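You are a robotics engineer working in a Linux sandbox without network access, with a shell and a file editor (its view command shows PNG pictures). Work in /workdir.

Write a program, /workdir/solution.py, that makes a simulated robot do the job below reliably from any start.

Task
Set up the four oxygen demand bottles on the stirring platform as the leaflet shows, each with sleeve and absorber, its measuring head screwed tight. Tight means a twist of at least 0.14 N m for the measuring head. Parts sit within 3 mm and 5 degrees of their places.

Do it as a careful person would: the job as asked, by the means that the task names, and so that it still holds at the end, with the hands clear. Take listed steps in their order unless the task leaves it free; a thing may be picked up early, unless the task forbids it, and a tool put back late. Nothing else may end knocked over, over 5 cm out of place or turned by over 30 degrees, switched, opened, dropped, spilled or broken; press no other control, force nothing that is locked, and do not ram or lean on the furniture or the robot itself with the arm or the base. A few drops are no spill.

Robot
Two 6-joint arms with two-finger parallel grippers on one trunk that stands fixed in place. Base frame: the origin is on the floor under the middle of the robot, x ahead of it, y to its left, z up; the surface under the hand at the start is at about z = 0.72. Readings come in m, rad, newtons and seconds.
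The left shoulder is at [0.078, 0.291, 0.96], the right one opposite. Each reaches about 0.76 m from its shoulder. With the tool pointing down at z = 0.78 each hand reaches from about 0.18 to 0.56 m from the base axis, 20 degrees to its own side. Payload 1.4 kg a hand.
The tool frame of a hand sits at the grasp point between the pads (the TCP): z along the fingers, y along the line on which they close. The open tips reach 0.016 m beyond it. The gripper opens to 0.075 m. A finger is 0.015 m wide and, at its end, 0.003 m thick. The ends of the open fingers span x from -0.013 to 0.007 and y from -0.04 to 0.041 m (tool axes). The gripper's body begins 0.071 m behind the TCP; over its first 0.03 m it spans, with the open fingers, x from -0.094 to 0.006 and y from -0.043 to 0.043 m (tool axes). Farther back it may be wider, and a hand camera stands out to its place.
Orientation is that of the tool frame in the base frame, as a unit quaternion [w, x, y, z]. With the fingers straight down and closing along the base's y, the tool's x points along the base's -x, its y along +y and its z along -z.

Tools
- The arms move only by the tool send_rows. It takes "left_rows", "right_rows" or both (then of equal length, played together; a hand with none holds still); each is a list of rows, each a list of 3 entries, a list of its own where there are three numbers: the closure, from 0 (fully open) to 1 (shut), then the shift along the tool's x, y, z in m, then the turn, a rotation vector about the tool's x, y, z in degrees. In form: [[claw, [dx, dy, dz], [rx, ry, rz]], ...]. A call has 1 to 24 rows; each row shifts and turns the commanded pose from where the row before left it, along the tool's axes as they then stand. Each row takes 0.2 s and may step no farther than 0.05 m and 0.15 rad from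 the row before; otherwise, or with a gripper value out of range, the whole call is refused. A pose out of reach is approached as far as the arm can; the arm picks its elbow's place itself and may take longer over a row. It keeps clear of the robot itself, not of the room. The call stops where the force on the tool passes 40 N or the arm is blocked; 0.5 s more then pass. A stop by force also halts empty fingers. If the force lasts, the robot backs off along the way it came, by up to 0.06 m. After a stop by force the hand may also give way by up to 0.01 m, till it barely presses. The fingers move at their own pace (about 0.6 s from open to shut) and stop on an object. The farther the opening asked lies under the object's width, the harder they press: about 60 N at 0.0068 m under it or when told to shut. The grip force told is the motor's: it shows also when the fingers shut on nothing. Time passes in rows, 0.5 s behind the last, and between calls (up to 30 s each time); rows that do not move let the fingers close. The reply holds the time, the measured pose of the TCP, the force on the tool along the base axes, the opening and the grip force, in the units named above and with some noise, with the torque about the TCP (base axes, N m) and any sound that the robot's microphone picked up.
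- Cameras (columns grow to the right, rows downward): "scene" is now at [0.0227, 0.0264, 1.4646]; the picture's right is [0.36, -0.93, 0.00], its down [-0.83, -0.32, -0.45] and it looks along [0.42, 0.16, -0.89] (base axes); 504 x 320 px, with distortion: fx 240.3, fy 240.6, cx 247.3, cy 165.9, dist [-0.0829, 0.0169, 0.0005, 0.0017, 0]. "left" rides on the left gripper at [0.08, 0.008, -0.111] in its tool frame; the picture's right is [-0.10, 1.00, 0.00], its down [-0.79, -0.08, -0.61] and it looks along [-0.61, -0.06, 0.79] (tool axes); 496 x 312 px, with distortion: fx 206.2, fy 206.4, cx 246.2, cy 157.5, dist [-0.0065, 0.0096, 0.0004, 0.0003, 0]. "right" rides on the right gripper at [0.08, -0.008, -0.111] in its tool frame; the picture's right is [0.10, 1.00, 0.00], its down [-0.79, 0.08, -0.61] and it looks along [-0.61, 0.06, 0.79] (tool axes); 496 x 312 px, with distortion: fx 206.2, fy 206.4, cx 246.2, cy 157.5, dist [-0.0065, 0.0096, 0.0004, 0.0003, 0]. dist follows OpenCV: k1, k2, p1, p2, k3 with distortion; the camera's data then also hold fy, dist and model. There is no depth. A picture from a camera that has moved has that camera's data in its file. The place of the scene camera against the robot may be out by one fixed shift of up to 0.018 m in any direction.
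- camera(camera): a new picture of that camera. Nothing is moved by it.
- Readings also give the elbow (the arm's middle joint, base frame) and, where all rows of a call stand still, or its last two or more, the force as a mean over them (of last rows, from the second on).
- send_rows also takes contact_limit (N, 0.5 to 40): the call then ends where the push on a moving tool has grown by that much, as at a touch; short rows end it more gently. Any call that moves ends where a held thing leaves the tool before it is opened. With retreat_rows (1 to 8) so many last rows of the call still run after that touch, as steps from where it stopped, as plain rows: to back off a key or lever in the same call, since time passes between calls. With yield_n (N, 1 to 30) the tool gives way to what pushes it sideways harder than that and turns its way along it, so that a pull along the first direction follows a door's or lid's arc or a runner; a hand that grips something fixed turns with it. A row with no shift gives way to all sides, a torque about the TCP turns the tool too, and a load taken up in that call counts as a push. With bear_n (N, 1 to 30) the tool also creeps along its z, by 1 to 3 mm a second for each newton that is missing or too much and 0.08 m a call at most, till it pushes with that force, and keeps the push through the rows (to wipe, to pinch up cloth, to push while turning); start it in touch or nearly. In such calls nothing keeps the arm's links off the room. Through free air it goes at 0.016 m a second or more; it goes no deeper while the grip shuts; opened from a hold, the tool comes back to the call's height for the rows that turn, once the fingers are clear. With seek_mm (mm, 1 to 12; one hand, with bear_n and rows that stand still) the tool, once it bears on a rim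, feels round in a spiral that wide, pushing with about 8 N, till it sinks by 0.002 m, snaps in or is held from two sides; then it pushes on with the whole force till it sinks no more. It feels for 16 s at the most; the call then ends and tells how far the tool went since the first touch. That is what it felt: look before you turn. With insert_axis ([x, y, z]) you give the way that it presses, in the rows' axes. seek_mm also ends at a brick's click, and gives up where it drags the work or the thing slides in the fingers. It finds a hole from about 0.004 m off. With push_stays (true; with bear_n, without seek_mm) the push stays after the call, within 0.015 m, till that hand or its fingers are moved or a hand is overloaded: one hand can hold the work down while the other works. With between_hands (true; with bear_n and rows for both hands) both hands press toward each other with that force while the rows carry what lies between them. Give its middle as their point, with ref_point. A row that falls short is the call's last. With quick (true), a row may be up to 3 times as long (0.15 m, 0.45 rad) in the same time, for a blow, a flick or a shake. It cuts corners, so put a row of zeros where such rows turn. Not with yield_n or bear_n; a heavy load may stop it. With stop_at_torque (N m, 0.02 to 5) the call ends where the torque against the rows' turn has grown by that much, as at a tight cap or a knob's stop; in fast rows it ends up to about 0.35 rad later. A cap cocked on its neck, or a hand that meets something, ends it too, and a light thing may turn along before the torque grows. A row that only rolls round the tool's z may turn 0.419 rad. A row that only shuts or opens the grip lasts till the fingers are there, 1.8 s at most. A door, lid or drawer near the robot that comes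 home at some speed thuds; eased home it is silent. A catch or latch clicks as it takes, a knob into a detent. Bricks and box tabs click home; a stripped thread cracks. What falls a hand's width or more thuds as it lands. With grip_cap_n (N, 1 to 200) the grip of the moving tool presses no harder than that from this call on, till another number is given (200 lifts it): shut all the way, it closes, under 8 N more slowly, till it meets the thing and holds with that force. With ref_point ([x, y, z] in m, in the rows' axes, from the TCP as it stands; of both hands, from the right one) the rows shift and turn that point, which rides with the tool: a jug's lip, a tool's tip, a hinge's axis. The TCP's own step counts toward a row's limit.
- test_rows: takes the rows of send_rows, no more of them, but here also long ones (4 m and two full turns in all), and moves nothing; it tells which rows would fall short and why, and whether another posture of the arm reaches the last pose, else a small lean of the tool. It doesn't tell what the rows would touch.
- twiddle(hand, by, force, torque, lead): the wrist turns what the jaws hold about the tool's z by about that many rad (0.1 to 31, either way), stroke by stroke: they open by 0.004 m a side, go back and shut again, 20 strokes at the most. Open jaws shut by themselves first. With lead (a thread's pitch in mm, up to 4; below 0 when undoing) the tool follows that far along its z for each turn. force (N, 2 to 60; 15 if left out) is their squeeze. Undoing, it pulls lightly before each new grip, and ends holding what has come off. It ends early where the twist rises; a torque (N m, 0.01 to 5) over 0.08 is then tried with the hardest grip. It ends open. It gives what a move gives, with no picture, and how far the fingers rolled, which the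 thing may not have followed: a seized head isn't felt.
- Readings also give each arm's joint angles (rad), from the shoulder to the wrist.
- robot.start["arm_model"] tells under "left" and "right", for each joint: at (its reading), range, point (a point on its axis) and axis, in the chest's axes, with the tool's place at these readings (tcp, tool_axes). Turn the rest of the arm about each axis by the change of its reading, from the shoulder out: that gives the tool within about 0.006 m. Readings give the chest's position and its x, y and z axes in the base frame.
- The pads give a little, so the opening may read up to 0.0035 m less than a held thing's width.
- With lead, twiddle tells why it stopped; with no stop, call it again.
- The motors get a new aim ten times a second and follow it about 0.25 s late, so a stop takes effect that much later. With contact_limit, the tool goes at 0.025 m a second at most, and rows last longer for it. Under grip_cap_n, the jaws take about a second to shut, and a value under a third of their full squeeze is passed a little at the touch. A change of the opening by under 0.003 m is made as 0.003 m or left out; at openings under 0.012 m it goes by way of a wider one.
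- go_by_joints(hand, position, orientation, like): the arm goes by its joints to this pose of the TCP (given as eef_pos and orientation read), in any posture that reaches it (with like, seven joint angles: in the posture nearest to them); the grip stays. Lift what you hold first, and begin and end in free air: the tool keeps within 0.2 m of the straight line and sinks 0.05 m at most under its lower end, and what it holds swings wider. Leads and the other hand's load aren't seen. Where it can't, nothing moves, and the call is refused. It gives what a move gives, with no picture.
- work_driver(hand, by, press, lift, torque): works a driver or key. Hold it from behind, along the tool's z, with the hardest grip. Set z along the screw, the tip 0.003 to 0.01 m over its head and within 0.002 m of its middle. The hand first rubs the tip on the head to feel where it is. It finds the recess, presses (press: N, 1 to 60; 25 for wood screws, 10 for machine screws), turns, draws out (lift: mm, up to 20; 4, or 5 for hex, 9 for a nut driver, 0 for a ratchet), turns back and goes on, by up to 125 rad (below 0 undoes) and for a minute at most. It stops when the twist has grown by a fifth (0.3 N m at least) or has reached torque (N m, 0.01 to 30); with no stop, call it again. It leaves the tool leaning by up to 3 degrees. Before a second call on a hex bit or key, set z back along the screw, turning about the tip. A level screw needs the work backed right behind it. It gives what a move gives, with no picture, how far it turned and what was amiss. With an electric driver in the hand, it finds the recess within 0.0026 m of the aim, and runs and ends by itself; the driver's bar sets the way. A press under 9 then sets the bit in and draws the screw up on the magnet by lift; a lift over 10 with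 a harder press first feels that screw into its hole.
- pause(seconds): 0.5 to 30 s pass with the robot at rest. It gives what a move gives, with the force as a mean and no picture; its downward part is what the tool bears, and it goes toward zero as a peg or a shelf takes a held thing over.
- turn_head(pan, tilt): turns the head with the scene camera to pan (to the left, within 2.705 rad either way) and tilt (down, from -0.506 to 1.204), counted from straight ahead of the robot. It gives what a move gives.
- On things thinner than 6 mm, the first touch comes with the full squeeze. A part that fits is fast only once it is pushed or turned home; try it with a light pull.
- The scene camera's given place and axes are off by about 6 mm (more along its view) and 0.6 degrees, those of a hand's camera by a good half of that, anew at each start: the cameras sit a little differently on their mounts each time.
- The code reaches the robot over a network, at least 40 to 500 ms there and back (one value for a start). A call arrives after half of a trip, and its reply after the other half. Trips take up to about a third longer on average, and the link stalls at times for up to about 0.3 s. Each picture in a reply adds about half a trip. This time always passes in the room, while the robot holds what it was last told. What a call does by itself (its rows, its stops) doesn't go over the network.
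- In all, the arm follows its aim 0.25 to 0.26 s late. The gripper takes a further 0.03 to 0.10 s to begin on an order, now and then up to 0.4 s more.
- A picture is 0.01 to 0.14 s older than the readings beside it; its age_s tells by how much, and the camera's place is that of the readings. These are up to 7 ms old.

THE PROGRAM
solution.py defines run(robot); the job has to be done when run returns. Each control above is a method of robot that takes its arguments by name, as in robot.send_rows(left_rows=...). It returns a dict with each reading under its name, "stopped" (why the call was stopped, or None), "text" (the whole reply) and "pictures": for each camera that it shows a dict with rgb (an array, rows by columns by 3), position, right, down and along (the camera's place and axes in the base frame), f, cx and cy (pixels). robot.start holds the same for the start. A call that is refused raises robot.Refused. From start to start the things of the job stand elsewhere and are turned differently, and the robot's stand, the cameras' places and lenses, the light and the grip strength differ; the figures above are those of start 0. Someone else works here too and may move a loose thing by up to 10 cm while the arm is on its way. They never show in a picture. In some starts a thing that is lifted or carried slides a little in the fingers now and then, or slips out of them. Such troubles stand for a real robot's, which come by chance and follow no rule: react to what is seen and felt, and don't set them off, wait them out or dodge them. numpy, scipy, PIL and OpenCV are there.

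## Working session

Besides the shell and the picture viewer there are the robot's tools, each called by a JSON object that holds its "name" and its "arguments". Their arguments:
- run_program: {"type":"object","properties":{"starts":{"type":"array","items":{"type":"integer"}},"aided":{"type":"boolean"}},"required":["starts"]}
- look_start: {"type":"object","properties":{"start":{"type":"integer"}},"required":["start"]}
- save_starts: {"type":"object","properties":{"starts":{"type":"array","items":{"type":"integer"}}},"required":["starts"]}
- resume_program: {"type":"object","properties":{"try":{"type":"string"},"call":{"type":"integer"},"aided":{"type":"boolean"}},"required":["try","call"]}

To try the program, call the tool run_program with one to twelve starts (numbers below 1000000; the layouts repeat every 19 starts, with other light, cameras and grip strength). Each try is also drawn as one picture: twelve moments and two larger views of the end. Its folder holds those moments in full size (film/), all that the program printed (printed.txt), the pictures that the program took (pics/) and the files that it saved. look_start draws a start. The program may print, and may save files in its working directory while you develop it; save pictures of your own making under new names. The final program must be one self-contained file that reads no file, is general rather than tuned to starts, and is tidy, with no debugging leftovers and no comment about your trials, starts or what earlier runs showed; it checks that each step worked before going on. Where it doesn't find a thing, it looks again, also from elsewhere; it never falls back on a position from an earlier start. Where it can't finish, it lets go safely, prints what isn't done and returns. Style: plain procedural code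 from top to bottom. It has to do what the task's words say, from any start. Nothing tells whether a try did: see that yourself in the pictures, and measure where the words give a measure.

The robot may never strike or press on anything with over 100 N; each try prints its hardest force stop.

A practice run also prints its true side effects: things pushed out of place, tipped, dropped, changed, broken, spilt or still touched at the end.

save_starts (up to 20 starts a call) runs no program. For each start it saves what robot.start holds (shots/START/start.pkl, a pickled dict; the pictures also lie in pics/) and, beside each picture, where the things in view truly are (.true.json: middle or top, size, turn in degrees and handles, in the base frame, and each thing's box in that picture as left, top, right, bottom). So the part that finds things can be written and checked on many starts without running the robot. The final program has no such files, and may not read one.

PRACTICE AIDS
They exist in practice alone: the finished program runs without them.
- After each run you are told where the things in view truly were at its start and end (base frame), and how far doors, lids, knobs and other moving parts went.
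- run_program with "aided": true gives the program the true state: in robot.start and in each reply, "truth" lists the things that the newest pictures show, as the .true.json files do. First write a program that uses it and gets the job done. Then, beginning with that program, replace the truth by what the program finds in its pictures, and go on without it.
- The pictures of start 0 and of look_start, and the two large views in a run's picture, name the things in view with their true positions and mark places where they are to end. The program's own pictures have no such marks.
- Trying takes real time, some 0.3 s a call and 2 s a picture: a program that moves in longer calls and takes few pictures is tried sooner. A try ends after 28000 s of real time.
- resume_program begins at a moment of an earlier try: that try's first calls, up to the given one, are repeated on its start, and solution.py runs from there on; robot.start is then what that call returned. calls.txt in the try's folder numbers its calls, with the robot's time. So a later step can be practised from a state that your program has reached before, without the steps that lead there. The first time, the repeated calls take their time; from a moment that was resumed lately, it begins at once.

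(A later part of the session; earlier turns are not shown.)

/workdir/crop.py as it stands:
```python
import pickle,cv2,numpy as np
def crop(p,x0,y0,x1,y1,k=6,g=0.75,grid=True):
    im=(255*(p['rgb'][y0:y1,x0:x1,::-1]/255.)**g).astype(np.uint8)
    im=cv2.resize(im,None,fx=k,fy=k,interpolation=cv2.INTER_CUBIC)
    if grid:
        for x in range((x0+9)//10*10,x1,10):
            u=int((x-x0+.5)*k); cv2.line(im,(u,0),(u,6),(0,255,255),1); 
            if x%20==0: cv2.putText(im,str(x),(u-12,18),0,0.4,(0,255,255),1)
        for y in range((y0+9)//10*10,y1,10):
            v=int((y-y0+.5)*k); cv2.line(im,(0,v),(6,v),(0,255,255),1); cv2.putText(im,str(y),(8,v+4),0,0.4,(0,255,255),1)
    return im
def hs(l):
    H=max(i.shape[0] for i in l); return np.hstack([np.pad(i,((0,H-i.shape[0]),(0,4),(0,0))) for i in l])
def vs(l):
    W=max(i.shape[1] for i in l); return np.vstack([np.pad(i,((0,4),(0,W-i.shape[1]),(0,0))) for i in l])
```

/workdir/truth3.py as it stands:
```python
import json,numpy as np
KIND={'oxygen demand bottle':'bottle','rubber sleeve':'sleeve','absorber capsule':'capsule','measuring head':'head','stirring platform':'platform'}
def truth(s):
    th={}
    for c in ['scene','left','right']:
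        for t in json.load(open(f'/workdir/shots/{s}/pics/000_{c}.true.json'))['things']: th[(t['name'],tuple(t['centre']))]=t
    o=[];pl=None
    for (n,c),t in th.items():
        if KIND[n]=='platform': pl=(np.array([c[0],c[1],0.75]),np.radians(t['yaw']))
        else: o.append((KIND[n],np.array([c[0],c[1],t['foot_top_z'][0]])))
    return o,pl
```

```bash
cd /workdir && cat src/c_vision.py
```

```text
# ---------------------------------------------------------------- pictures

def mount(hand):
    """Place and axes (right, down, along) of a hand's camera in the tool frame."""
    side = SIDE[hand]
    left, _, right = np.linalg.svd([[-0.0975 * side, -0.7872, -0.609],
                                    [0.9952, -0.0771 * side, -0.0597 * side], [0, -0.6119, 0.7909]])
    return np.array([0.0803, 0.0077 * side, -0.1108]) + arms[hand]['mount'], left @ right


def camera_frame(view):
    """The true place and axes of the camera that has just taken this view, and their slopes."""
    if view['camera'] in SIDE:
        point, axes, slopes = hand_frame(view['camera'])
        place, turn = mount(view['camera'])
        return point + axes @ place, axes @ turn, carried(slopes, axes @ place)
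    errors = belief['mean'][belief['scene']]
    axes = np.array([view['right'], view['down'], view['along']]).T
    return (view['position'] + errors[:3], rotation(errors[3:]) @ axes,
            np.eye(len(belief['mean']))[belief['scene']])


def project(view, points):
    """Pixels of points that are given in the camera's own axes."""
    depth = np.maximum(points[..., 2], 1e-3)
    x, y = points[..., 0] / depth, points[..., 1] / depth
    k1, k2, p1, p2, k3 = view['dist']
    r2 = np.minimum(x * x + y * y, 3.0)
    gain = 1 + r2 * (k1 + r2 * (k2 + r2 * k3))
    u = view['f'] * (x * gain + 2 * p1 * x * y + p2 * (r2 + 2 * x * x)) + view['cx']
    v = view['fy'] * (y * gain + p1 * (r2 + 2 * y * y) + 2 * p2 * x * y) + view['cy']
    return np.clip(np.stack([u, v], -1), -3000, 3000)


def pixels(view, points):
    return project(view, (points - view['eye']) @ view['axes'])


def sample(image, uv):
    """The image between its pixels; zero outside it."""
    flat = uv.reshape(-1, 2).astype(np.float32)
    padded = np.pad(flat, ((0, 256 - len(flat) % 256), (0, 0))).reshape(-1, 256, 2)
    values = cv2.remap(image, padded, None, cv2.INTER_LINEAR)
    return values.reshape(padded.size // 2, -1)[:len(flat)].reshape(uv.shape[:-1] + image.shape[2:])


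def blank_out(mask, uv):
    cv2.fillConvexPoly(mask, cv2.convexHull(np.round(uv).reshape(-1, 2).astype(np.int32)), 0)


def free_of_fingers(view):
    """A mask of the pixels in which a camera isn't looking at its own hand."""
    mask = np.ones(view['rgb'].shape[:2], np.float32)
    if view['camera'] in SIDE:
        place, axes = mount(view['camera'])
        pad = np.array([0, arms[view['camera']]['opening'] / 2, 0])
        finger = np.vstack([[[-0.06, 0.025, -0.085], [0.0067, 0.025, -0.075],
                             [0.0067, 0.025, -0.052]], FINGER, [[-0.07, 0, -0.075]]]) + pad
        rail = np.array([[0.007, 0.058, -0.062], [0.007, -0.058, -0.062], [0, -0.058, -0.13],
                         [0, 0.058, -0.13]])
        for shape in (finger, finger * [1, -1, 1], rail):
            uv = project(view, (shape - place) @ axes)
            cv2.fillPoly(mask, [np.round(uv).astype(np.int32)], 0)
    mask[:3] = mask[-3:] = mask[:, :3] = mask[:, -3:] = 0
    return cv2.erode(mask, np.ones((5, 5)))


def colour_maps(view):
    """For each kind, how much each pixel looks like it, counted from the grey of the bench."""
    logs = np.log(cv2.GaussianBlur(view['rgb'], (0, 0), 0.7) + 4)
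    light, red = logs.mean(2), logs[..., 0] - logs[..., 1]
    grey = (view['free'] > 0) & (light > np.percentile(light[view['free'] > 0], 35))
    red -= np.median(red[grey])
    small = np.uint8(np.clip(light[::4, ::4] * 45, 0, 255))
    around = cv2.resize(cv2.medianBlur(small, 21), light.shape[::-1]) / np.float32(45)
    thin = light - cv2.morphologyEx(light, cv2.MORPH_OPEN, np.ones((15, 15)))
    teal = ramp(red, -0.1, -0.3)
    dark = ramp(light - np.median(light[grey]), -0.15, -0.5)
    return {'ring': (ramp(thin, 0.1, 0.35) - teal + 1) / 2,
            'card': ramp(light - np.median(light[grey]), 0.0, 0.2),
            'head': ramp(light - around, 0.03, 0.25) * (1 - teal),
            'sleeve': ramp(red, 0.4, 0.75), 'bottle': ramp(red, 0.05, 0.22) * dark,
            'absorber': ramp(light - around, 0.0, 0.2) * ramp(thin, 0.05, 0.25) * (1 - teal)}


def new_view(camera, picture):
    view = dict(picture, camera=camera, rgb=picture['rgb'].astype(np.float32), fits={})
    view['free'] = free_of_fingers(view)
    view['maps'] = colour_maps(view)
    view['eye'], view['axes'], _ = camera_frame(view)
    return view


def find_edges(view, uv, normals, reach):
    """Offset and strength of the colour edge that lies nearest to each pixel along its normal."""
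    steps = np.arange(-reach - 1.5, reach + 1.6, 0.5)
    line = uv[:, None] + steps[:, None] * normals[:, None]
    tangents = normals[:, None, ::-1] * [0.8, -0.8]
    colours = sum(sample(view['rgb'], line + k * tangents) for k in (-1, 0, 1)) / 3
    change = colours[:, 2:] - colours[:, :-2]
    change = np.linalg.norm(change[:, :-2] + 2 * change[:, 1:-1] + change[:, 2:], axis=-1) / 4
    before, peak, after, steps = change[:, :-2], change[:, 1:-1], change[:, 2:], steps[3:-3]
    merit = ((peak >= before) & (peak > after)) * np.sqrt(peak) * np.exp(-(steps / reach) ** 2 / 2)
    best = np.arange(len(uv)), merit.argmax(1)
    bow = np.minimum(before - 2 * peak + after, -1e-6)[best]
    offsets = steps[best[1]] + np.clip(0.25 * (before - after)[best] / bow, -0.5, 0.5)
    return offsets, peak[best] * (merit[best] > 0)


def fit_edges(view, uv, normals, slopes, prior, x):
    """Refine the numbers x, which move the pixels uv by their slopes, till these lie on edges."""
    across = np.einsum('ni,nik->nk', normals, slopes)
    for reach in (3.0, 2.0, 1.5):
        offsets, strength = find_edges(view, uv + slopes @ x, normals, reach)
        found = offsets + across @ x
        for _ in range(3):
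            support = ramp(strength, 2, 12) / (1 + ((found - across @ x) / (0.4 * reach)) ** 2)
            weights = support / 0.5 ** 2 * min(1, 40 / len(uv))
            information, pull = across.T @ (across * weights[:, None]), across.T @ (weights * found)
            x = np.linalg.solve(information + np.linalg.inv(prior), pull)
    return x, information, pull, support.mean()


def locate_mount(hand, views):
    """Find from the outline of the open fingers where the hand's camera truly sits."""
    place, axes = mount(hand)
    spots = np.r_[np.linspace(0.1, 2.95, 36), 3.5, np.linspace(4.3, 6.6, 24)]
    edge = np.stack([np.interp(spots, range(len(FINGER)), c) for c in FINGER.T], 1)
    edge[:, 1] += arms[hand]['opening'] / 2
    run_on = edge + 1e-4 * unit(np.diff(FINGER, axis=0))[spots.astype(int)]
    edge, run_on = [np.vstack([points, points * [1, -1, 1]]) - place for points in (edge, run_on)]
    normals = unit(project(views[0], run_on @ axes) - project(views[0], edge @ axes))[:, ::-1]
    normals *= np.repeat([[-1, 1], [1, -1]], len(spots), 0)
    shifts = np.array(list(itertools.product(np.arange(-0.012, 0.0121, 0.0015), repeat=3)))
    tried = project(views[0], (edge - shifts[:, None]) @ axes)
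    contrast = 0
    for view in views:
        light = cv2.GaussianBlur(np.log(view['rgb'].mean(2) + 20), (0, 0), 1)
        step = sample(light, tried + 2 * normals) - sample(light, tried - 2 * normals)
        contrast += np.clip(step, -0.5, 0.5).mean(1)
    shift = shifts[contrast.argmax()]
    uv = project(views[0], (edge - shift) @ axes)
    slopes = np.stack([project(views[0], (edge - shift - d) @ axes) - uv
                       for d in 1e-5 * np.eye(3)], -1) / 1e-5
    fits = [fit_edges(view, uv, normals, slopes, 0.002 ** 2 * np.eye(3), np.zeros(3))
            for view in views]
    arms[hand]['mount'] += shift + np.linalg.solve(sum(fit[1] for fit in fits),
                                                   sum(fit[2] for fit in fits))


# ---------------------------------------------------------------- outlines

def behind(profile, points, eye):
    """Which points a round body hides from the eye; all are given in the body's own axes."""
    start, run = profile[:-1], np.diff(profile, axis=0)
    nr, nz = run[:, 1], -run[:, 0]
    plane = nr * start[:, 0] + nz * start[:, 1]
    rays = eye - points
    e, f = plane - nz * points[:, 2:], -nz * rays[:, 2:]
    a = nr ** 2 * (rays[:, :2] ** 2).sum(1, keepdims=True) - f * f
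    b = nr ** 2 * (rays[:, :2] * points[:, :2]).sum(1, keepdims=True) - e * f
    c = nr ** 2 * (points[:, :2] ** 2).sum(1, keepdims=True) - e * e
    root = np.sqrt(np.maximum(b * b - a * c, 0)) * (nr != 0)
    t = (np.stack([root, -root]) - b) / np.where(a == 0, 1e-30, a)
    r = np.hypot(points[:, :1] + t * rays[:, :1], points[:, 1:2] + t * rays[:, 1:2])
    z = points[:, 2:] + t * rays[:, 2:]
    share = ((r - start[:, 0]) * run[:, 0] + (z - start[:, 1]) * run[:, 1]) / (run ** 2).sum(1)
    met = np.abs(nr * r + nz * z - plane) < 1e-5 * np.hypot(nr, nz)
    return (met & (t > 1e-4) & (t < 1) & (share >= 0) & (share <= 1)).any((0, 2))


def contour(kind, eye, spacing):
    """Points, tangents and surface normals along the edges that a round body shows to the eye."""
    profile = PROFILE[kind]
    run = np.diff(profile, axis=0)
    facing = unit(run[:, ::-1] * [1, -1])
    away, toward = np.hypot(eye[0], eye[1]), np.arctan2(eye[1], eye[0])
    rows = []
    for i, (r, z) in enumerate(profile[:-1]):
        cos = (r - facing[i, 1] * (eye[2] - z) / max(facing[i, 0], 1e-6)) / away
        if facing[i, 0] > 0.05 and abs(cos) < 1:
            count = max(1, round(np.hypot(*run[i]) * away / np.hypot(away, eye[2] - z) / spacing))
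            rows += [[*(profile[i] + run[i] * (k + 0.5) / count), sign * np.arccos(cos), *facing[i], 0]
                     for k in range(count) for sign in (-1, 1)]
        if i and r:
            angles = np.linspace(0, 2 * np.pi, max(12, int(2 * np.pi * r / spacing)), endpoint=False)
            below, above = [(away * np.cos(angles) - r) * n[0] + (eye[2] - z) * n[1] > 0
                            for n in facing[i - 1:i + 1]]
            convex = run[i - 1] @ facing[i] > 0
            shown = (below != above) & convex | below & above & (i in CREASES[kind])
            normal = unit(facing[i - 1] + facing[i])
            rows += [[r, z, angle, *normal, 1] for angle in angles[shown]]
    r, z, angle, nr, nz, is_rim = np.array(rows).T[..., None]
    out = heading(toward + angle[:, 0])
    points, normals = out * r + UP * z, out * nr + UP * nz
    tangents = np.where(is_rim, np.cross(UP, out), UP * nr - out * nz)
    seen = ~behind(profile, points + 1e-4 * normals, eye)
    return points[seen], tangents[seen], normals[seen]


def body_frame(thing):
    """Foot and axes of a thing as it looks; a held sleeve is squeezed flat."""
    place, axes, _ = thing_frame(thing)
    if thing['hand'] and thing['kind'] == 'sleeve':
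        axes = axes * [1, 0.7, 1]
    return place, axes


def hidden_by_robot(view, points):
    """Which points lie behind the robot's chest or behind an arm other than the camera's own."""
    eye = view['eye']
    rays = points - eye
    share = (CHEST[6] - eye[2]) / np.minimum(rays[..., 2], -1e-6)
    level = eye + rays * share[..., None]
    hidden = (share > 0) & (share < 1) & (np.abs(level[..., :2]) < CHEST[3:5]).all(-1)
    for centres, radii in view['balls']:
        along = unit(rays) @ (centres - eye).T
        aside = ((centres - eye) ** 2).sum(1) - along ** 2
        nearer = (along > 0) & (along < np.linalg.norm(rays, axis=-1, keepdims=True) + radii)
        hidden |= (nearer & (aside < (radii + 0.002) ** 2)).any(-1)
    return hidden


def outline(view, thing, spacing=2.5):
    """The part of a thing's outline that should show in the view: points, pixels, their normals."""
    place, axes = body_frame(thing)
    kind, eye = thing['kind'], view['eye']
    middle = (place + UP * HEIGHT[kind] / 2 - eye) @ view['axes']
    if middle[2] < 0.04 or np.abs(middle[:2]).max() > 1.5 * middle[2]:
        return None
    points, tangents, normals = [part @ axes.T for part in contour(
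        kind, np.linalg.solve(axes, eye - place), spacing * middle[2] / view['f'])]
    points = points + place
    uv = pixels(view, points)
    across = unit(pixels(view, points + 1e-4 * tangents) - uv)[:, ::-1] * [1, -1]
    across *= np.sign(((pixels(view, points + 1e-4 * normals) - uv) * across).sum(1))[:, None]
    seen = (sample(view['free'], uv) > 0.99) & ~hidden_by_robot(view, points)
    if kind == 'absorber' and not thing['hand']:
        seen &= points[:, 2] > TABLE + 0.028
    for other, (origin, frame) in view['bodies']:
        aside = np.cross(unit(place - eye), origin - eye)
        if other is not thing and np.linalg.norm(aside) < 0.16:
            local = (np.vstack([points, eye]) - origin) @ np.linalg.inv(frame).T
            seen &= ~behind(PROFILE[other['kind']] * [1.02, 1], local[:-1], local[-1])
    if seen.sum() < 8:
        return None
    return points[seen], uv[seen], across[seen], seen.mean()


def align(view):
    """While a camera's pose is still vague, first bring all outlines onto their colours at once."""
    eye, axes, slopes = camera_frame(view)
    spread = slopes @ belief['cov'] @ slopes.T + np.diag([0.002 ** 2] * 3 + [0] * 3)
    if np.trace(spread[3:, 3:]) < 0.02 ** 2:
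        return
    shapes = [(thing['kind'], outline(view, thing, 6)) for thing in things]
    best = np.zeros((40, 6))
    for blur, scatter, count in ((3, 1.1, 80), (2.5, 0.25, 25), (2, 0.12, 20), (1.5, 0.06, 20)):
        tried = np.repeat(best, count, 0)
        tried += scatter * job['random'].multivariate_normal(np.zeros(6), spread, len(tried))
        turned = Rotation.from_rotvec(tried[:, 3:]).as_matrix() @ axes
        merit = -0.05 * (tried @ np.linalg.inv(spread) * tried).sum(1)
        for kind, shape in shapes:
            if shape:
                colour = cv2.GaussianBlur(view['maps'][kind], (0, 0), blur)
                uv = project(view, (shape[0] - eye - tried[:, None, :3]) @ turned)
                step = shape[2] * blur * (0.8 if kind in ('ring', 'absorber') else 1.5)
                contrast = sample(colour, uv - step) - sample(colour, uv + step)
                merit += (contrast * sample(view['free'], uv + step)).sum(1) / np.sqrt(len(step))
        best = tried[np.argsort(-merit)[:40]]
    belief['mean'] += belief['cov'] @ slopes.T @ np.linalg.solve(spread, best[0])


def border_merit(view, kind, uv, normals):
    """How well each of several outlines lies on edges and on the border of its kind's colour."""
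    inner, outer = uv - 1.2 * normals, uv + 1.2 * normals
    edge = np.linalg.norm(sample(view['rgb'], inner) - sample(view['rgb'], outer), axis=-1)
    colour = sample(view['maps'][kind], inner) - sample(view['maps'][kind], outer)
    return ((edge / (edge + 30) + 0.6 * colour) * sample(view['free'], outer)).mean(-1)


def best_shift(view, kind, uv, normals, spread):
    """The shift in the picture, within the spread, at which an outline fits best."""
    reach = int(min(3 * np.sqrt(spread.diagonal().max()) + 1, 24))
    shifts = np.array(list(itertools.product(range(-reach, reach + 1), repeat=2)), float)
    some = slice(None, None, len(uv) // 50 + 1)
    merit = border_merit(view, kind, uv[some] + shifts[:, None], normals[some])
    return shifts[np.argmax(merit - 0.015 * (shifts @ np.linalg.inv(spread) * shifts).sum(1))]


def measure(view, thing):
    """Fit a thing's outline in the view and update the filter; return how well the outline fits."""
    view['eye'], view['axes'], camera_slopes = camera_frame(view)
    shape = outline(view, thing)
    if not shape:
        return None
    points, uv, normals, share = shape
    place, _, slopes = thing_frame(thing)
    slopes = slopes - carried(camera_slopes, place - view['eye'])
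    spread = slopes @ belief['cov'] @ slopes.T
    moves = [np.broadcast_to(axis, points.shape) for axis in np.eye(3)]
    moves += [np.cross(axis, points - place) for axis in np.eye(3)]
    flow = np.stack([pixels(view, points + 1e-5 * move) - uv for move in moves], -1) / 1e-5

    # Besides the pose, the whole outline may be shifted or swollen by a fraction of a pixel.
    flaws = np.dstack([np.broadcast_to(np.eye(2), (len(uv), 2, 2)), normals])
    scale = view['f'] / np.linalg.norm(place - view['eye'])
    flaw_cov = np.diag([0.25, 0.25, 0.3 + scale * 0.0002]) ** 2
    slack = [0.003, 0.003, 0.003, 0.05, 0.05] if thing['hand'] else [0.003, 0.003, 0.0005, 0, 0]
    wide = spread + np.diag(np.r_[slack, 0] ** 2 + 1e-10)
    centre = flow.mean(0)
    wide_pixels = centre @ wide @ centre.T + np.eye(2)
    shift = best_shift(view, thing['kind'], uv, normals, wide_pixels)
    start = np.r_[wide @ centre.T @ np.linalg.solve(wide_pixels, shift), 0, 0, 0]
    x, information, pull, support = fit_edges(view, uv, normals, np.dstack([flow, flaws]),
                                              block_diag(wide, flaw_cov), start)
    mix = information[:6, 6:] @ np.linalg.inv(information[6:, 6:] + np.linalg.inv(flaw_cov))
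    information, pull = information[:6, :6] - mix @ information[6:, :6], pull[:6] - mix @ pull[6:]

    fitted = uv + flow @ x[:6]
    colour = view['maps'][thing['kind']]
    contrast = np.mean(sample(colour, fitted - 1.5 * normals) - sample(colour, fitted + 1.5 * normals))
    gain = np.linalg.inv(np.eye(6) + information @ spread)
    surprise = pull @ x[:6] - pull @ spread @ gain @ pull
    fit = {'support': support, 'contrast': contrast, 'share': share, 'surprise': surprise,
           'count': len(uv), 'uv': fitted, 'shift': shift}
    fit['seen'] = support > 0.45 and contrast > 0.08
    if fit['seen'] and surprise > 16:
        fit['seen'] = support > 0.6 and share > 0.5
        if fit['seen']:
            loosen(thing['at'], slack)
            gain = np.linalg.inv(np.eye(6) + information @ slopes @ belief['cov'] @ slopes.T)
    if fit['seen']:
        link = belief['cov'] @ slopes.T
        belief['mean'] += link @ gain @ pull
        belief['cov'] -= link @ gain @ information @ link.T
        belief['cov'] = (belief['cov'] + belief['cov'].T) / 2
    return fit


def digest(view):
    """Update the filter with all that a fresh view shows: first what stands, then what is held."""
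    before = belief['mean'].copy(), belief['cov'].copy()
    view['balls'] = [arm_balls(hand, *hand_frame(hand)[:2], arms[hand]['opening'])
                     for hand in SIDE if hand != view['camera']]
    view['bodies'] = [(thing, body_frame(thing)) for thing in things]
    align(view)
    for thing in sorted(things, key=lambda t: (bool(t['hand']), list(PROFILE).index(t['kind']))):
        view['fits'][id(thing)] = measure(view, thing)
    seen = [fit['seen'] for fit in view['fits'].values() if fit]
    view['trusted'] = sum(seen) >= 0.4 * len(seen)
    if not view['trusted']:
        belief['mean'], belief['cov'] = before
    view['eye'], view['axes'], _ = camera_frame(view)
    return view


def look(camera):
    return digest(new_view(camera, job['robot'].camera(camera=camera)['pictures'][camera]))


# ---------------------------------------------------------------- finding things

def stencil(kind):
    """Spots (toward the eye, sideways, up) that show a standing thing, and spots just beside it."""
    radius, height = RADIUS[kind], HEIGHT[kind]
    circle = heading(np.arange(12) * np.pi / 6)
    if kind == 'ring':
        return circle * 0.033 + UP * height, np.vstack([circle * 0.014, circle[3::6] * 0.044])
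    if kind == 'absorber':
        return circle[::3] * 0.002 + UP * 0.048, circle[2:11] * [0.018, 0.012, 0] + UP * 0.048
    levels = np.linspace(0.55 if kind == 'head' else 0.15, 0.9, 4) * height
    widths = {'bottle': [0.017, 0.017, 0.017, 0.007], 'sleeve': [0.005, 0.005, 0.007, 0.008],
              'head': [0.018] * 4}[kind]
    inside = [[w * (k == 0), k * w, z] for z, w in zip(levels, widths) for k in (-1, 0, 1)]
    outside = [[0, k * (radius + 0.007), z] for z in levels for k in (-1, 1)]
    outside += [[sign * (radius + 0.01), k * radius / 2, z] for k in (-1, 1)
                for sign, z in ((1, 0), (-1, height))]
    return np.array(inside), np.array(outside)


def unexplained(view):
    """A mask of the pixels that show neither the robot's own hand nor a thing already known."""
    mask = view['free'].copy()
    circle = heading(np.arange(12) * np.pi / 6)
    for thing in things:
        place, profile = foot(thing), PROFILE[thing['kind']]
        if (place - view['eye']) @ view['axes'][:, 2] > 0.05:
            rims = circle[:, None] * (profile[:, :1] + 0.002) + UP * profile[:, 1:]
            blank_out(mask, pixels(view, place + rims))
    return mask


def likeness(views, kind, places):
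    """How much the views together look as if a thing of this kind stood at each place."""
    sums = np.zeros((2, 2, len(places)))
    for view in views:
        toward = heading(bearing(places, view['eye']))[:, None]
        mask = unexplained(view) * 1.0
        usable = ~hidden_by_robot(view, places + UP * HEIGHT[kind] / 2)
        for spots, total in zip(stencil(kind), sums):
            uv = pixels(view, places[:, None] + toward * spots[:, :1]
                        + np.cross(UP, toward) * spots[:, 1:2] + UP * spots[:, 2:])
            weights = sample(mask, uv) * usable[:, None]
            total += [(weights * sample(view['maps'][kind], uv)).mean(1), weights.mean(1)]
    inside = sums[0, 0] / (sums[0, 1] + 0.15)
    outside = (sums[1, 0] + 0.1) / (sums[1, 1] + 0.15)
    return inside - outside


def add_thing(kind, place):
    """Enter a new thing; its place is as far out as the scene camera's pose is."""
    at = new_unknowns(np.zeros(5), np.zeros(5))
    eye, _, slopes = camera_frame(job['overview'])
    ray = place - eye
    slopes = (np.eye(5, 3) - np.outer(np.r_[ray, 0, 0], UP) / ray[2]) @ carried(slopes, ray)[:3]
    restate(at, np.r_[place, 0, 0], [0.005, 0.005, 0.0002, 0.001, 0.001], slopes)
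    things.append({'kind': kind, 'at': at, 'hand': None, 'on': None})


def detect(views, kind, least):
    """Add the best candidates for the things of this kind that are still missing."""
    step = 0.0025 if kind == 'absorber' else 0.005
    x, y = np.meshgrid(np.arange(0.08, 0.86, step), np.arange(-0.6, 0.85, step))
    places = np.stack([x.ravel(), y.ravel(), np.full(x.size, LEVEL[kind])], 1)
    places = places[np.minimum(*[distance(places, shoulder(hand)) for hand in SIDE]) < 0.79]
    hint = sum(sample(cv2.dilate(view['maps'][kind] * view['free'], np.ones((21, 21))),
                      pixels(view, places + UP * HEIGHT[kind] * 0.8)) for view in views)
    places = places[hint > 0.6]
    out = []
    while len(every(kind)) < 4:
        places = places[box_gap(places[:, None], 0.8 * RADIUS[kind], obstacles(False)) > 0]
        if not len(places):
            return out
        merit = likeness(views, kind, places)
        places, merit = places[merit > least / 2], merit[merit > least / 2]
        if kind == 'absorber':
            rivals = np.vstack([places] + [foot(thing) for thing in loose(kind)])
            in_row = np.abs(distance(places[:, None], rivals) - 0.042) < 0.003
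            merit = (2 * merit + (in_row * np.r_[merit, [0.8] * len(loose(kind))]).max(1, initial=0)) / 3
        if merit.max(initial=0) < least:
            return out + [-round(float(merit.max(initial=0)), 2)]
        out.append(round(float(merit.max()), 2))
        add_thing(kind, places[merit.argmax()])
        near = distance(places, foot(things[-1])) < 2.2 * RADIUS[kind]
        moves = places[near] - foot(things[-1])
        shapes = [(view, outline(view, things[-1])) for view in views]
        borders = [border_merit(view, kind, pixels(view, shape[0] + moves[:, None]), shape[2])
                   for view, shape in shapes if shape]
        merit = merit[near] + 2 * sum(borders) / max(len(borders), 1)
        belief['mean'][things[-1]['at'][:3]] += moves[merit.argmax()]
    return out


def platform():
    """The middle of the row of rings and its heading, which points to the robot's left."""
    places = np.array([foot(ring) for ring in every('ring')])
    along = np.linalg.svd(places - places.mean(0))[2][0]
    return places.mean(0), np.arctan2(along[1], along[0]) % np.pi


def find_leaflet(view):
    """The upright leaflet behind the platform, as boxes that the hands must keep out of."""
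    middle, angle = platform()
    grid = np.meshgrid(np.arange(0.06, 0.45, 0.008), np.arange(-0.3, 0.3, 0.012),
                       np.arange(-0.45, 0.46, 0.075))
    back, side, turn = [values.ravel() for values in grid]
    places = (middle * [1, 1, 0] + UP * TABLE + np.outer(back, heading(angle - np.pi / 2))
              + np.outer(side, heading(angle)))
    along, away = heading(angle + turn)[:, None], heading(angle + turn - np.pi / 2)[:, None]
    paper = cv2.morphologyEx(view['maps']['card'], cv2.MORPH_CLOSE, np.ones((5, 5)))
    row, rise = np.linspace(-0.195, 0.195, 9), (0.012, 0.04, 0.08)
    on = [(s, 0.012) for s in row] + [(s, z) for s in row[::8] for z in rise]
    off = [(s, -0.012) for s in row] + [(s * 1.15, z) for s in row[::8] for z in rise]
    merit = 0
    for sign, spots in ((1, on), (-1, off)):
        s, z = np.array(spots).T[..., None]
        points = places[:, None] + along * s + (UP + 0.3 * away) * z
        merit += sign * sample(paper, pixels(view, points)).mean(1)
    best = merit.argmax()
    job['leaflet merit'] = merit[best]
    if merit[best] < 0.3:
        return []
    return [[*(places[best] + away[best, 0] * (0.1 + lean))[:2], angle + turn[best], 0.21, 0.1, 0.0,
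             TABLE + top] for lean, top in ((0.0, 0.1), (0.025, 0.19), (0.05, 0.28))]


def posts(kind, place):
    if kind == 'bottle':
        steps = [(0.028, 0.09), (0.022, 0.1), (0.016, 0.125)]
    else:
        steps = [(RADIUS[kind], HEIGHT[kind])]
    return [[place[0], place[1], 0, 0, 0, radius, place[2] + top] for radius, top in steps]


def obstacles(with_robot=True, without=()):
    """Boxes for the leaflet, the platform, all things that stand, and the robot's own body."""
    boxes = job['leaflet'] + (BODY if with_robot else [])
    if len(every('ring')) == 4:
        middle, angle = platform()
        boxes = boxes + [[middle[0], middle[1], angle, 0.185, 0.055, 0.0, LEVEL['ring']]]
    for thing in things:
        if not thing['hand'] and not any(thing is other for other in without):
            boxes = boxes + posts(thing['kind'], foot(thing))
    return np.reshape(boxes, (-1, 7))
```

```bash
cd /workdir && cat lib2.py && cat ed.py off.py t22.py
```

```text
import numpy as np, pickle, time
import cv2
from scipy.spatial.transform import Rotation as Rot
np.set_printoptions(precision=4,suppress=True,linewidth=200)
SIDE={'left':1.0,'right':-1.0}
UP=np.array([0,0,1.])
def rv(v): return Rot.from_rotvec(np.asarray(v,float)).as_matrix()
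def vr(R): return Rot.from_matrix(R).as_rotvec()
def rz(a): return rv([0,0,a])
def ry(a): return rv([0,a,0])
def rx(a): return rv([a,0,0])
DOWN=np.diag([-1.0,1.0,-1.0])
def tool(az,tilt): return rz(az)@ry(-tilt)@DOWN
def quat(q): return Rot.from_quat([q[1],q[2],q[3],q[0]]).as_matrix()
def base(h): return np.array([0.06,0.3*SIDE[h],0.96])
def azim(h,p): b=base(h); return np.arctan2(p[1]-b[1],p[0]-b[0])
def ik(h,P,A):
    w5=P-0.1663*A[:,2]-0.044*A[:,0]-base(h)
    psi=np.arctan2(w5[1],w5[0]); B=rz(-psi)@A; z=B[:,2]
    phi=np.arctan2(-z[2],z[0])
    if phi<-np.pi/2: phi+=2*np.pi
    dl=np.arcsin(np.clip(z[1],-1,1))
    C=(ry(phi)@rz(dl)@ry(np.pi/2)).T@B
    roll=np.arctan2(C[1,0],C[0,0])
    r=np.hypot(w5[0],w5[1])-0.02-0.074*np.cos(phi); u=w5[2]+0.074*np.sin(phi)
    d=np.hypot(r,u); l1,l2,off=0.264,0.25224,0.24017
    bend=np.arccos(np.clip((d*d-l1*l1-l2*l2)/(2*l1*l2),-1,1))
    q1=np.arctan2(r,u)-np.arctan2(l2*np.sin(bend),l1+l2*np.cos(bend))
    s=SIDE[h]
    return np.array([-s*psi,q1,bend+off,phi-q1-bend-off+np.pi/2,np.pi/2+s*dl,-s*roll])
def fk(h,q):
    s=SIDE[h];R=rz(-s*q[0]);p=base(h)+R@[0.02,0,0]
    R=R@ry(q[1]);p=p+R@[0,0,0.264];R=R@ry(q[2]-np.pi/2);p=p+R@[0.245,0,0.06]
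    R=R@ry(q[3]);p=p+R@[0.074,0,0];R=R@rz(s*(q[4]-np.pi/2))@ry(np.pi/2)@rz(-s*q[5])
    return p+R@[0.044,0,0.1663],R
def jac(h,q,off=np.zeros(3)):
    P,A=fk(h,q);out=[]
    for d in np.eye(6)*1e-6:
        p,a=fk(h,q+d);out.append(np.r_[p+a@off-P-A@off,vr(a@A.T)]/1e-6)
    return np.array(out).T
CAL={'left':np.r_[np.radians([-0.4,0.1,0.1,-0.4,-2.1,3.5]),.0016,-.0002,-.004,.0012,.0076,-.0023],
     'right':np.r_[np.radians([-0.2,0.1,0.1,-2.4,-0.6,-0.6]),.0015,.0002,-.0028,-.0085,-.0006,.0014]}
FRIC=np.radians([0.25,0.7,0.3,0.2,0.22,0.22]);STIFF=np.array([80,80,80,10,10,10.])
def to_true(h,q):
    c=CAL[h];P,A=fk(h,q+c[:6]);return P+A@c[6:9]+c[9:12],A
def to_read(h,P,A):
    c=CAL[h];return ik(h,P-A@c[6:9]-c[9:12],A)-c[:6]
S={'log':[],'pics':[]};ARM={h:{'claw':0.0,'load':0.0,'bias':np.zeros(6)} for h in SIDE}
def note(r):
    S['r']=r
    if 'time_s' in r:
        S['m']=r
        for h in SIDE:
            q=np.delete(r[h+'_joint angles'],2);Jm=jac(h,q)[:3]
            ARM[h]['q']=q+Jm.T@np.linalg.solve(Jm@Jm.T+0.1**2*np.eye(3),r[h+'_eef_pos']-fk(h,q)[0])
            if 'cmd' not in ARM[h] or 'now the measured' in r['text'] and h in (r['stopped'] or ''): ARM[h]['cmd']=fk(h,ARM[h]['q'])
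    S['log'].append({k:v for k,v in r.items() if k not in('pictures','arm_model')}|{'arm':{h:dict(ARM[h]) for h in SIDE}})
    ex=[l for l in r['text'].split('\n') if not any(l.startswith(k) for k in ['time_s','left_','right_','chest','head pan','taken','stops so']) and 'allow a turn' not in l and 'bottle' not in l]
    if ex: print('   >>',ex)
    return r
def init(robot): S['robot']=robot;note(robot.start)
def snap(cam,tag=''):
    r=note(S['robot'].camera(camera=cam)); p=dict(r['pictures'][cam]); p['cam']=cam;p['tag']=tag;p['read']=dict(S['m'],pictures=None,arm_model=None);p['truth']=r.get('truth'); S['pics'].append(p); return p
def save(): pickle.dump({'log':S['log'],'pics':S['pics'],'start':S['robot'].start},open('data.pkl','wb'))
def here(h): return to_true(h,ARM[h]['q'])
def play(h,qs,**kw):
    rows=[];ends=[];P0,A0=ARM[h]['cmd']
    for q in qs:
        P,A=fk(h,q);w=vr(A0.T@A);n=int(max(np.linalg.norm(P-P0)/0.048,np.linalg.norm(w)/0.145))+1
        for i in range(n):
            rows.append([ARM[h]['claw'],((A0@rv(w*i/n)).T@(P-P0)/n).tolist(),np.degrees(w/n).tolist()]);ends.append((P0+(P-P0)*(i+1)/n,A0@rv(w*(i+1)/n)))
        P0,A0=P,A
    for i in range(0,len(rows),24):
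        ARM[h]['cmd']=ends[:i+24][-1]
        r=note(S['robot'].send_rows(**{h+'_rows':rows[i:i+24]},**kw))
        if r['stopped']: break
    return r
def sag(h,q,down): return jac(h,q)[2]*(ARM[h]['load']-down)/STIFF
def follow(h,qs,down=0.0,**kw):
    a=ARM[h];last=a['q'];s=np.clip((ik(h,*a['cmd'])-last-sag(h,last,a.get('down',0))-a['bias'])/FRIC,-1,1);out=[];d0=a.get('down',0)
    for i,q in enumerate(qs):
        s=np.clip(s+(q-last)/0.002,-1,1);last=q;out.append(q+FRIC*s+sag(h,q,d0+(down-d0)*(i+1)/len(qs))+a['bias'])
    a['down']=down
    return play(h,out,**kw)
def line(h,P,A,step=0.025,astep=0.08,n=1,**kw):
    P0,A0=here(h);w=vr(A0.T@A);P=np.array(P,float);n=max(n,int(np.ceil(max(np.linalg.norm(P-P0)/step,np.linalg.norm(w)/astep))))
    return follow(h,[to_read(h,P0+(P-P0)*i/n,A0@rv(w*i/n)) for i in range(1,n+1)],**kw)
def settle(h,P,A,off=np.zeros(3),tol=0.0007,tolz=0.0025,n=10):
    a=ARM[h];es=[];goal=to_read(h,P,A)
    for i in range(n):
        Pm,Am=here(h);e=P+A@off-Pm-Am@off;es.append((e*1e3).round(1).tolist());q=a['q'];Jm=jac(h,q,off)
        if np.hypot(e[0],e[1])<tol and abs(e[2])<tolz or i==n-1: break
        dq=np.zeros(6);dq[3:5]=np.linalg.solve(Jm[:2,3:5],e[:2])
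        if abs(e[2]-Jm[2]@dq)>tolz or abs(q+dq-goal)[3:5].max()>0.02 or abs(q-goal)[5]>0.015:
            dq=goal-q;dq[:3]*=abs(dq[:3])>0.002
        s=np.clip((ik(h,*a['cmd'])-q-sag(h,q,0)-a['bias'])/FRIC,-1,1)
        move=abs(dq)>0.0012;qc=ik(h,*a['cmd'])
        new=np.where(move,qc+0.8*dq+FRIC*(np.sign(dq)-s)*0.8,qc)
        play(h,[(qc+new)/2,new])
    a['bias']=ik(h,*a['cmd'])-a['q']-sag(h,a['q'],0);a['bias']-=np.clip(a['bias'],-FRIC,FRIC)
    0 and print('   settle',len(es),es[0],es[-1])
def force(h):
    a=ARM[h];q=a['q'];return np.linalg.solve(jac(h,q).T,STIFF*(ik(h,*a['cmd'])-q))
def st(h,tag):
    r=S['m'];P,A=here(h)
    print(tag,h[0],'#',len(S['log'])-1,'P',P,'F',r[h+'_ft_force'],'T',r[h+'_wrist_torque'],'mine',force(h)[[2,5]].round(2),'op',r[h+'_opening'],r[h+'_grasp_force'])
def claw(h,c,**kw):
    ARM[h]['claw']=c;note(S['robot'].send_rows(**{h+'_rows':[[c,[0,0,0],[0,0,0]]]},**kw))
def tr(near,rad=0.04,cam='scene',quiet=False):
    snap(cam);o=[]
    for t in S['r'].get('truth',[]):
        if np.hypot(t['centre'][0]-near[0],t['centre'][1]-near[1])<rad and 'plat' not in t['name']: o.append(t)
    if not quiet: print('     T',[(t['name'][-4:],t['centre'],t['yaw'],t['tilt'],t['foot_top_z'][0]) for t in o])
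    return o
def tcp_for(p,ztip,tilt,az):
    A=tool(az,tilt);c=np.array([0.0067*np.sin(tilt)-0.002*np.cos(tilt),0,0.012])
    low=0.016*np.cos(tilt)+0.0067*np.sin(tilt)
    P=np.array([p[0],p[1],0])-A@c;P[2]=ztip+low;return P,A
def pick(h,P,A,cap,opn,load,zs):
    ARM[h]['claw']=opn
    line(h,[P[0],P[1],zs],A);line(h,P+UP*0.03,A);settle(h,P+UP*0.03,A,tol=0.002)
    line(h,P,A,0.01);settle(h,P,A,tolz=0.0015);claw(h,1,grip_cap_n=cap);st(h,'grip');g=here(h);ARM[h]['load']=load
    line(h,P+UP*0.035,A,0.008);line(h,[P[0],P[1],zs],A);ARM[h]['bias']*=0
    return g
def insert(h,name,dst,zfoot,tilt,off,pre,depth,zs,hh):
    A=tool(azim(h,dst),tilt);F=np.array([dst[0],dst[1],zfoot]);P=F-A@off
    line(h,[P[0],P[1],zs],A);line(h,P+UP*(pre+0.01),A,0.015);settle(h,P+UP*(pre+0.01),A,off)
    for k in range(2):
        t=[t for t in tr(dst) if name in t['name']]
        if t:
            t=max(t,key=lambda t:t['centre'][2]);Pm,Am=here(h);f=np.r_[t['centre'][:2],t['centre'][2]-hh];print('   off was',off,'now',Am.T@(f-Pm));off=Am.T@(f-Pm);P=F-A@off
        settle(h,P+UP*pre,A,off,tolz=0.0015)
    snap(h,'pre')
    for d in depth:
        line(h,P+UP*d,A,0.003);Pm,Am=here(h);st(h,f'down{d} err {((Pm+Am@off-F-UP*d)*1e3).round(1)}')
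    snap(h,'placed');tr(dst)
    return P,A,off

def turn(h,C,off,tilt,a0,a1,down,step=0.08,**kw):
    n=int(abs(a1-a0)/step)+1;qs=[]
    for a in np.linspace(a0,a1,n+1)[1:]:
        A=tool(a,tilt);qs.append(to_read(h,C-A@off,A))
    return follow(h,qs,down,**kw)
def sub(f,a,b,n=1):
    f='/workdir/src/'+f;s=open(f).read();assert s.count(a)>=1,('missing',a[:60]);assert n!=1 or s.count(a)==1,('multi',a[:60]);open(f,'w').write(s.replace(a,b))
def func(f,name,new):
    import re
    f='/workdir/src/'+f;s=open(f).read();m=re.search(r'^def '+name+r'\(.*?(?=^def |^# -----|\Z)',s,re.S|re.M);assert m,name
    open(f,'w').write(s[:m.start()]+(new.strip('\n')+'\n\n\n' if new.strip() else '')+s[m.end():])
import pickle,sys,time,json,numpy as np,cv2
from crop import hs,vs
from truth3 import truth
np.set_printoptions(precision=4,suppress=True,linewidth=200)
import glob
def load(parts='abc'):
    g={};exec(compile(''.join(open(f).read() for p in parts for f in glob.glob(f'/workdir/src/{p}_*.py')),'prog','exec'),g);return g
def overlay(g,view,k=2,box=None):
    im=cv2.resize(np.uint8(view['rgb'][...,::-1]),None,fx=k,fy=k,interpolation=cv2.INTER_CUBIC)
    for f in view['fits'].values():
        if f:
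            for u in f['uv']: cv2.circle(im,(int((u[0]+.5)*k),int((u[1]+.5)*k)),1 if k>2 else 0,(0,255,0) if f['seen'] else (255,0,255),-1)
    return im if box is None else im[box[1]*k:box[3]*k,box[0]*k:box[2]*k]
def err(g,objs):
    out=[]
    for t in g['things']:
        c=[p for k,p in objs if k.replace('capsule','absorber')==t['kind']]
        if c: e=min((g['foot'](t)-p for p in c),key=np.linalg.norm);out.append((t['kind'][0],*(e[:2]*1e3).round().astype(int).tolist()))
    return ' '.join(f'{k}{x},{y}' for k,x,y in out)
def objs_of(s):
    o,pl=truth(s%19);u=np.array([np.cos(pl[1]),np.sin(pl[1]),0]);return o+[('ring',pl[0]+u*x*.088) for x in(-1.5,-.5,.5,1.5)]
from off import *
for s in map(int,sys.argv[1:]):
    g=load();globals().update({k:v for k,v in g.items() if k[0]!='_'})
    D=pickle.load(open(glob.glob(f'runs/019_start{s}/data.pkl')[0],'rb'));P=D['pics'];objs=objs_of(s)
    job['random']=np.random.default_rng(0);job['leaflet']=[];begin_belief();take_readings(D['start']);t0=time.time()
    for h in SIDE: locate_mount(h,[new_view(h,p) for p in [D['start']['pictures'][h]]+[p for p in P if p['cam']==h][:1]])
    take_readings(P[0]['read']);v=job['overview']=digest(new_view('scene',P[0]));print(s,end='')
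    for k in PROFILE:
        if k!='absorber': print(' ',k,detect([v],k,0.35),end='')
        if k=='ring': job['leaflet']=find_leaflet(v);print(' leaflet',job['leaflet merit'].round(2),end='')
    v=digest(v);V=[v];o=[]
    for p in P[2:]:
        take_readings(p['read']);v=digest(new_view(p['cam'],p));V.append(v)
        o.append(p['cam'][0]+':'+''.join((t['kind'][0] if f['seen'] else t['kind'][0].upper())+'!'*int(f['surprise']>16) for t in things if (f:=v['fits'][id(t)])))
    print('\n  ',*o)
    for k in PROFILE: 
        if len(every(k))<4: print('  ',k,detect([v for v in V if v['trusted']],k,0.25),end='')
    print('\n  ',err(g,objs),round(time.time()-t0,1))
    for h in SIDE: x=belief['mean'][arms[h]['at']];print('  ',np.degrees(x[:6]).round(1),(x[12:]*1e3).round(1),end='')
    print((belief['mean'][:6]*1e3).round())
    cv2.imwrite(f'v/o{s}.png',vs([hs([overlay(g,v)[:440] for v in V[i:i+2]]) for i in(1,3,5,7)]))
    im=overlay(g,V[0],1);b=job['leaflet'][0];c=np.r_[b[:2],.72]-heading(b[2]-np.pi/2)*.1
    cv2.line(im,*[tuple(pixels(V[0],c+k*heading(b[2])*.21).round().astype(int).tolist()) for k in(-1,1)],(0,0,255),1);cv2.imwrite(f'v/s{s}.png',im[:240])
```

```bash
cd /workdir && cat e7.py && echo ------- && cat e8.py && echo ------- && cat e13.py && echo ------- && cat truth3.py lay.py crop.py && ls runs shots
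```

```text
def run(robot):
    init(robot)
    line('right',[0.15,-0.58,1.0],tool(-0.8,0))
    ring=[np.array([0.521,0.054,0.748])+rz(np.radians(-91))@[x*0.088,0,0] for x in(-1.5,-.5,.5,1.5)]
    h='left';R=ring[1];t=np.radians(30)
    src=np.array([0.476,0.333,0.72]);g=pick(h,src+UP*0.072,tool(azim(h,src),t),40,0,2.5,0.95)
    P,A,off=insert(h,'bottle',R,0.748,t,g[1].T@(src-g[0]),0.02,[0.012,0.006,0.0,-0.003],0.95,0.0625)
    ARM[h]['load']=0;line(h,here(h)[0],A,n=2);claw(h,0);line(h,P+UP*0.1,A,0.01);b=tr(R)[0];R=np.array(b['centre']);zb=b['foot_top_z'][0]
    src=np.array([0.363,0.016,0.72]);g=pick(h,*tcp_for(src,0.72+0.039,t,azim(h,src)),5,0.3,0,0.96)
    P,A,off=insert(h,'sleeve',R,zb+0.125-0.034,t,g[1].T@(src-g[0]),0.04,[0.03,0.02,0.01,0.0,-0.003],0.96,0.023)
    claw(h,0.5);line(h,P+UP*0.04,A,0.01);tr(R);snap(h,'after')
    src=np.array([0.400,-0.059,0.727]);g=pick(h,*tcp_for(src,0.777-0.012,t,azim(h,src)),10,0.5,0,0.98)
    P,A,off=insert(h,'caps',R,zb+0.125+0.012,t,g[1].T@(src-g[0]),0.004,[-0.004,-0.012,-0.025,-0.035],0.98,0.025)
    claw(h,0.6);line(h,P+UP*0.0,A,0.01);tr(R);snap(h,'after')
    line(h,P+UP*0.05,A);line('left',[0.15,0.58,1.0],tool(0.8,0))
    h='right';t=np.radians(55)
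    src=np.array([0.396,-0.297,0.72]);g=pick(h,src+UP*0.038,tool(azim(h,src),t),40,0,0.6,0.99)
    P,A,off=insert(h,'head',R,zb+0.125,t,g[1].T@(src-g[0]),0.028,[0.015,0.005,0.0,-0.004,-0.007],0.99,0.027)
    C=np.r_[R[:2],zb+0.119];a=azim(h,R);cur=0;save()
    for k in range(8):
        for a1 in([-0.25,-0.5] if k==0 else [0.17,-0.17,-0.5]):
            turn(h,C,off,t,a+cur,a+a1,4.0);cur=a1;Pm,Am=here(h);st(h,f'turn {k} {a1} {((Pm+Am@off-C)*1e3).round(1)}')
        o=tr(R);C[2]=[t_['foot_top_z'][0] for t_ in o if 'head' in t_['name']][0]
        ARM[h]['load']=0;A=tool(a+cur,t);follow(h,[to_read(h,C-A@off,A)]*2,0.0);claw(h,0.1);turn(h,C,off,t,a+cur,a+0.5,0.0);cur=0.5;A=tool(a+cur,t);settle(h,C-A@off,A,off,tol=0.0012);claw(h,1)
    save()
-------
def run(robot):
    init(robot);h='right';ARM[h]['claw']=1
    ARM[h]['cmd']=fk(h,np.array([0.6066506635254307, 0.8785463971578307, 1.1261554084426946, 0.31637430729173, 1.0784694806619082, -0.3694170288744619]))
    t=np.radians(55);R=np.array([0.522,0.098]);off=np.array([0.0367,-0.0023,0.0232]);C=np.r_[R,0.8625];a=azim(h,R);cur=0.5
    for k,dn in enumerate([4,4,4,4,4,4,4,4,8,8,12,12,16]):
        e=[]
        for a1 in[0.3,0.1,-0.1,-0.3,-0.5]:
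            turn(h,C,off,t,a+cur,a+a1,dn,0.05);cur=a1;Pm,Am=here(h);e.append((S['m'][h+'_wrist_torque'][2],*np.degrees(ik(h,*ARM[h]['cmd'])-ARM[h]['q'])[4:].round(1).tolist()))
        o=tr(R,quiet=True);C[2]=[t_['foot_top_z'][0] for t_ in o if 'head' in t_['name']][0]
        print(k,dn,'#',len(S['log'])-1,e,S['m'][h+'_ft_force'][2],[(t_['name'][-4:],t_['yaw'],t_['tilt'],t_['foot_top_z'][0]) for t_ in o if t_['name'][-4:] in('head','ttle')])
        A=tool(a+cur,t);follow(h,[to_read(h,C-A@off,A)]*2,0.0);claw(h,0.1);turn(h,C,off,t,a+cur,a+0.5,0.0);cur=0.5;A=tool(a+cur,t);settle(h,C-A@off,A,off,tol=0.0012);claw(h,1)
    save()
-------
def run(robot):
    init(robot);h='right';g='left';ARM[h]['claw']=1;D=np.radians
    ARM[h]['cmd']=fk(h,np.array([0.6143576883485814, 0.8586659812450304, 1.152434100751733, 0.2975010388178234, 1.0973662227490484, -0.36032969120662517]))
    claw(h,0.15);R=np.array([0.521,0.0985]);t=D(42)
    A=tool(D(66),t);C=np.r_[R,0.908];off=np.array([0,0,0.005]);line(h,C-A@off,A);settle(h,C-A@off,A,off);claw(h,1,grip_cap_n=60)
    ARM[g]['claw']=0.08;B=tool(D(15),D(78));G=np.r_[R,0.825]-B[:,2]*0.008
    line(g,[0.36,0.22,0.90],tool(-0.3,1.1));line(g,G-B[:,2]*0.06,B);settle(g,G-B[:,2]*0.06,B,tol=0.0015);snap(g);line(g,G,B,0.01);settle(g,G,B,tol=0.0012);snap(g);snap(h);claw(g,1,grip_cap_n=60);st(g,'hold')
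    def rep(tag):
        o=tr(R,quiet=True);Y={t_['name'][-4:]:t_['yaw'] for t_ in o};m=S['m']
        print(tag,len(S['log'])-2,'T',m[h+'_wrist_torque'][2],m[g+'_wrist_torque'][2],'e',np.degrees(ik(h,*ARM[h]['cmd'])-ARM[h]['q'])[4:].round(1),np.degrees(ik(g,*ARM[g]['cmd'])-ARM[g]['q'])[4:].round(1),Y.get('ttle'),(Y.get('head',0)-Y.get('ttle',0))%360,[t_['tilt'] for t_ in o][-1:])
    rep('start')
    for k in range(4):
        for a in range(66,42,-4):
            turn(h,C,off,t,D(a),D(a-4),0,0.03);rep(f'{k} {a-4}')
        if k==0: snap(g);snap(h)
        turn(h,C,off,t,D(42),D(45),0,0.03);claw(h,0.18);turn(h,C,off,t,D(45),D(66),0);settle(h,C-A@off,A,off,tol=0.001);claw(h,1)
    save()
-------
import json,numpy as np
KIND={'oxygen demand bottle':'bottle','rubber sleeve':'sleeve','absorber capsule':'capsule','measuring head':'head','stirring platform':'platform'}
def truth(s):
    th={}
    for c in ['scene','left','right']:
        for t in json.load(open(f'/workdir/shots/{s}/pics/000_{c}.true.json'))['things']: th[(t['name'],tuple(t['centre']))]=t
    o=[];pl=None
    for (n,c),t in th.items():
        if KIND[n]=='platform': pl=(np.array([c[0],c[1],0.75]),np.radians(t['yaw']))
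        else: o.append((KIND[n],np.array([c[0],c[1],t['foot_top_z'][0]])))
    return o,pl
import json,pickle,numpy as np
for s in range(19):
    th={}
    for c in ['scene','left','right']:
        for t in json.load(open(f'shots/{s}/pics/000_{c}.true.json'))['things']:
            th[(t['name'],tuple(t['centre']))]=t
    d=pickle.load(open(f'shots/{s}/start.pkl','rb'))
    print('START',s,d['left_eef_pos'],d['right_eef_pos'],d['head pan, tilt'],d['chest position'])
    by={}
    for (n,c),t in th.items(): by.setdefault(n,[]).append(t)
    for n,l in by.items():
        print('  ',n,l[0]['size'],l[0]['foot_top_z'],' '.join(f"({t['centre'][0]:.3f},{t['centre'][1]:.3f}"+(f",y{t['yaw']:.0f}" if 'plat' in n else '')+(f",t{t['tilt']}" if t['tilt'] else '')+")" for t in l))
import pickle,cv2,numpy as np
def crop(p,x0,y0,x1,y1,k=6,g=0.75,grid=True):
    im=(255*(p['rgb'][y0:y1,x0:x1,::-1]/255.)**g).astype(np.uint8)
    im=cv2.resize(im,None,fx=k,fy=k,interpolation=cv2.INTER_CUBIC)
    if grid:
        for x in range((x0+9)//10*10,x1,10):
            u=int((x-x0+.5)*k); cv2.line(im,(u,0),(u,6),(0,255,255),1); 
            if x%20==0: cv2.putText(im,str(x),(u-12,18),0,0.4,(0,255,255),1)
        for y in range((y0+9)//10*10,y1,10):
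            v=int((y-y0+.5)*k); cv2.line(im,(0,v),(6,v),(0,255,255),1); cv2.putText(im,str(y),(8,v+4),0,0.4,(0,255,255),1)
    return im
def hs(l):
    H=max(i.shape[0] for i in l); return np.hstack([np.pad(i,((0,H-i.shape[0]),(0,4),(0,0))) for i in l])
def vs(l):
    W=max(i.shape[1] for i in l); return np.vstack([np.pad(i,((0,4),(0,W-i.shape[1]),(0,0))) for i in l])
runs:
002_start3
003_start3
004_start3
005_start22
005_start3
006_start3
007_start3
008_start3
009_start3
010_start3
011_start3
012_start3
013_start3
014_start3
015_start3
016_start3
017_start3
018_start3
019_start190
019_start191
019_start192
019_start194
019_start195
019_start199
019_start208
020_start199

shots:
0
1
10
11
12
13
14
15
16
17
18
2
3
4
5
6
7
8
9
```

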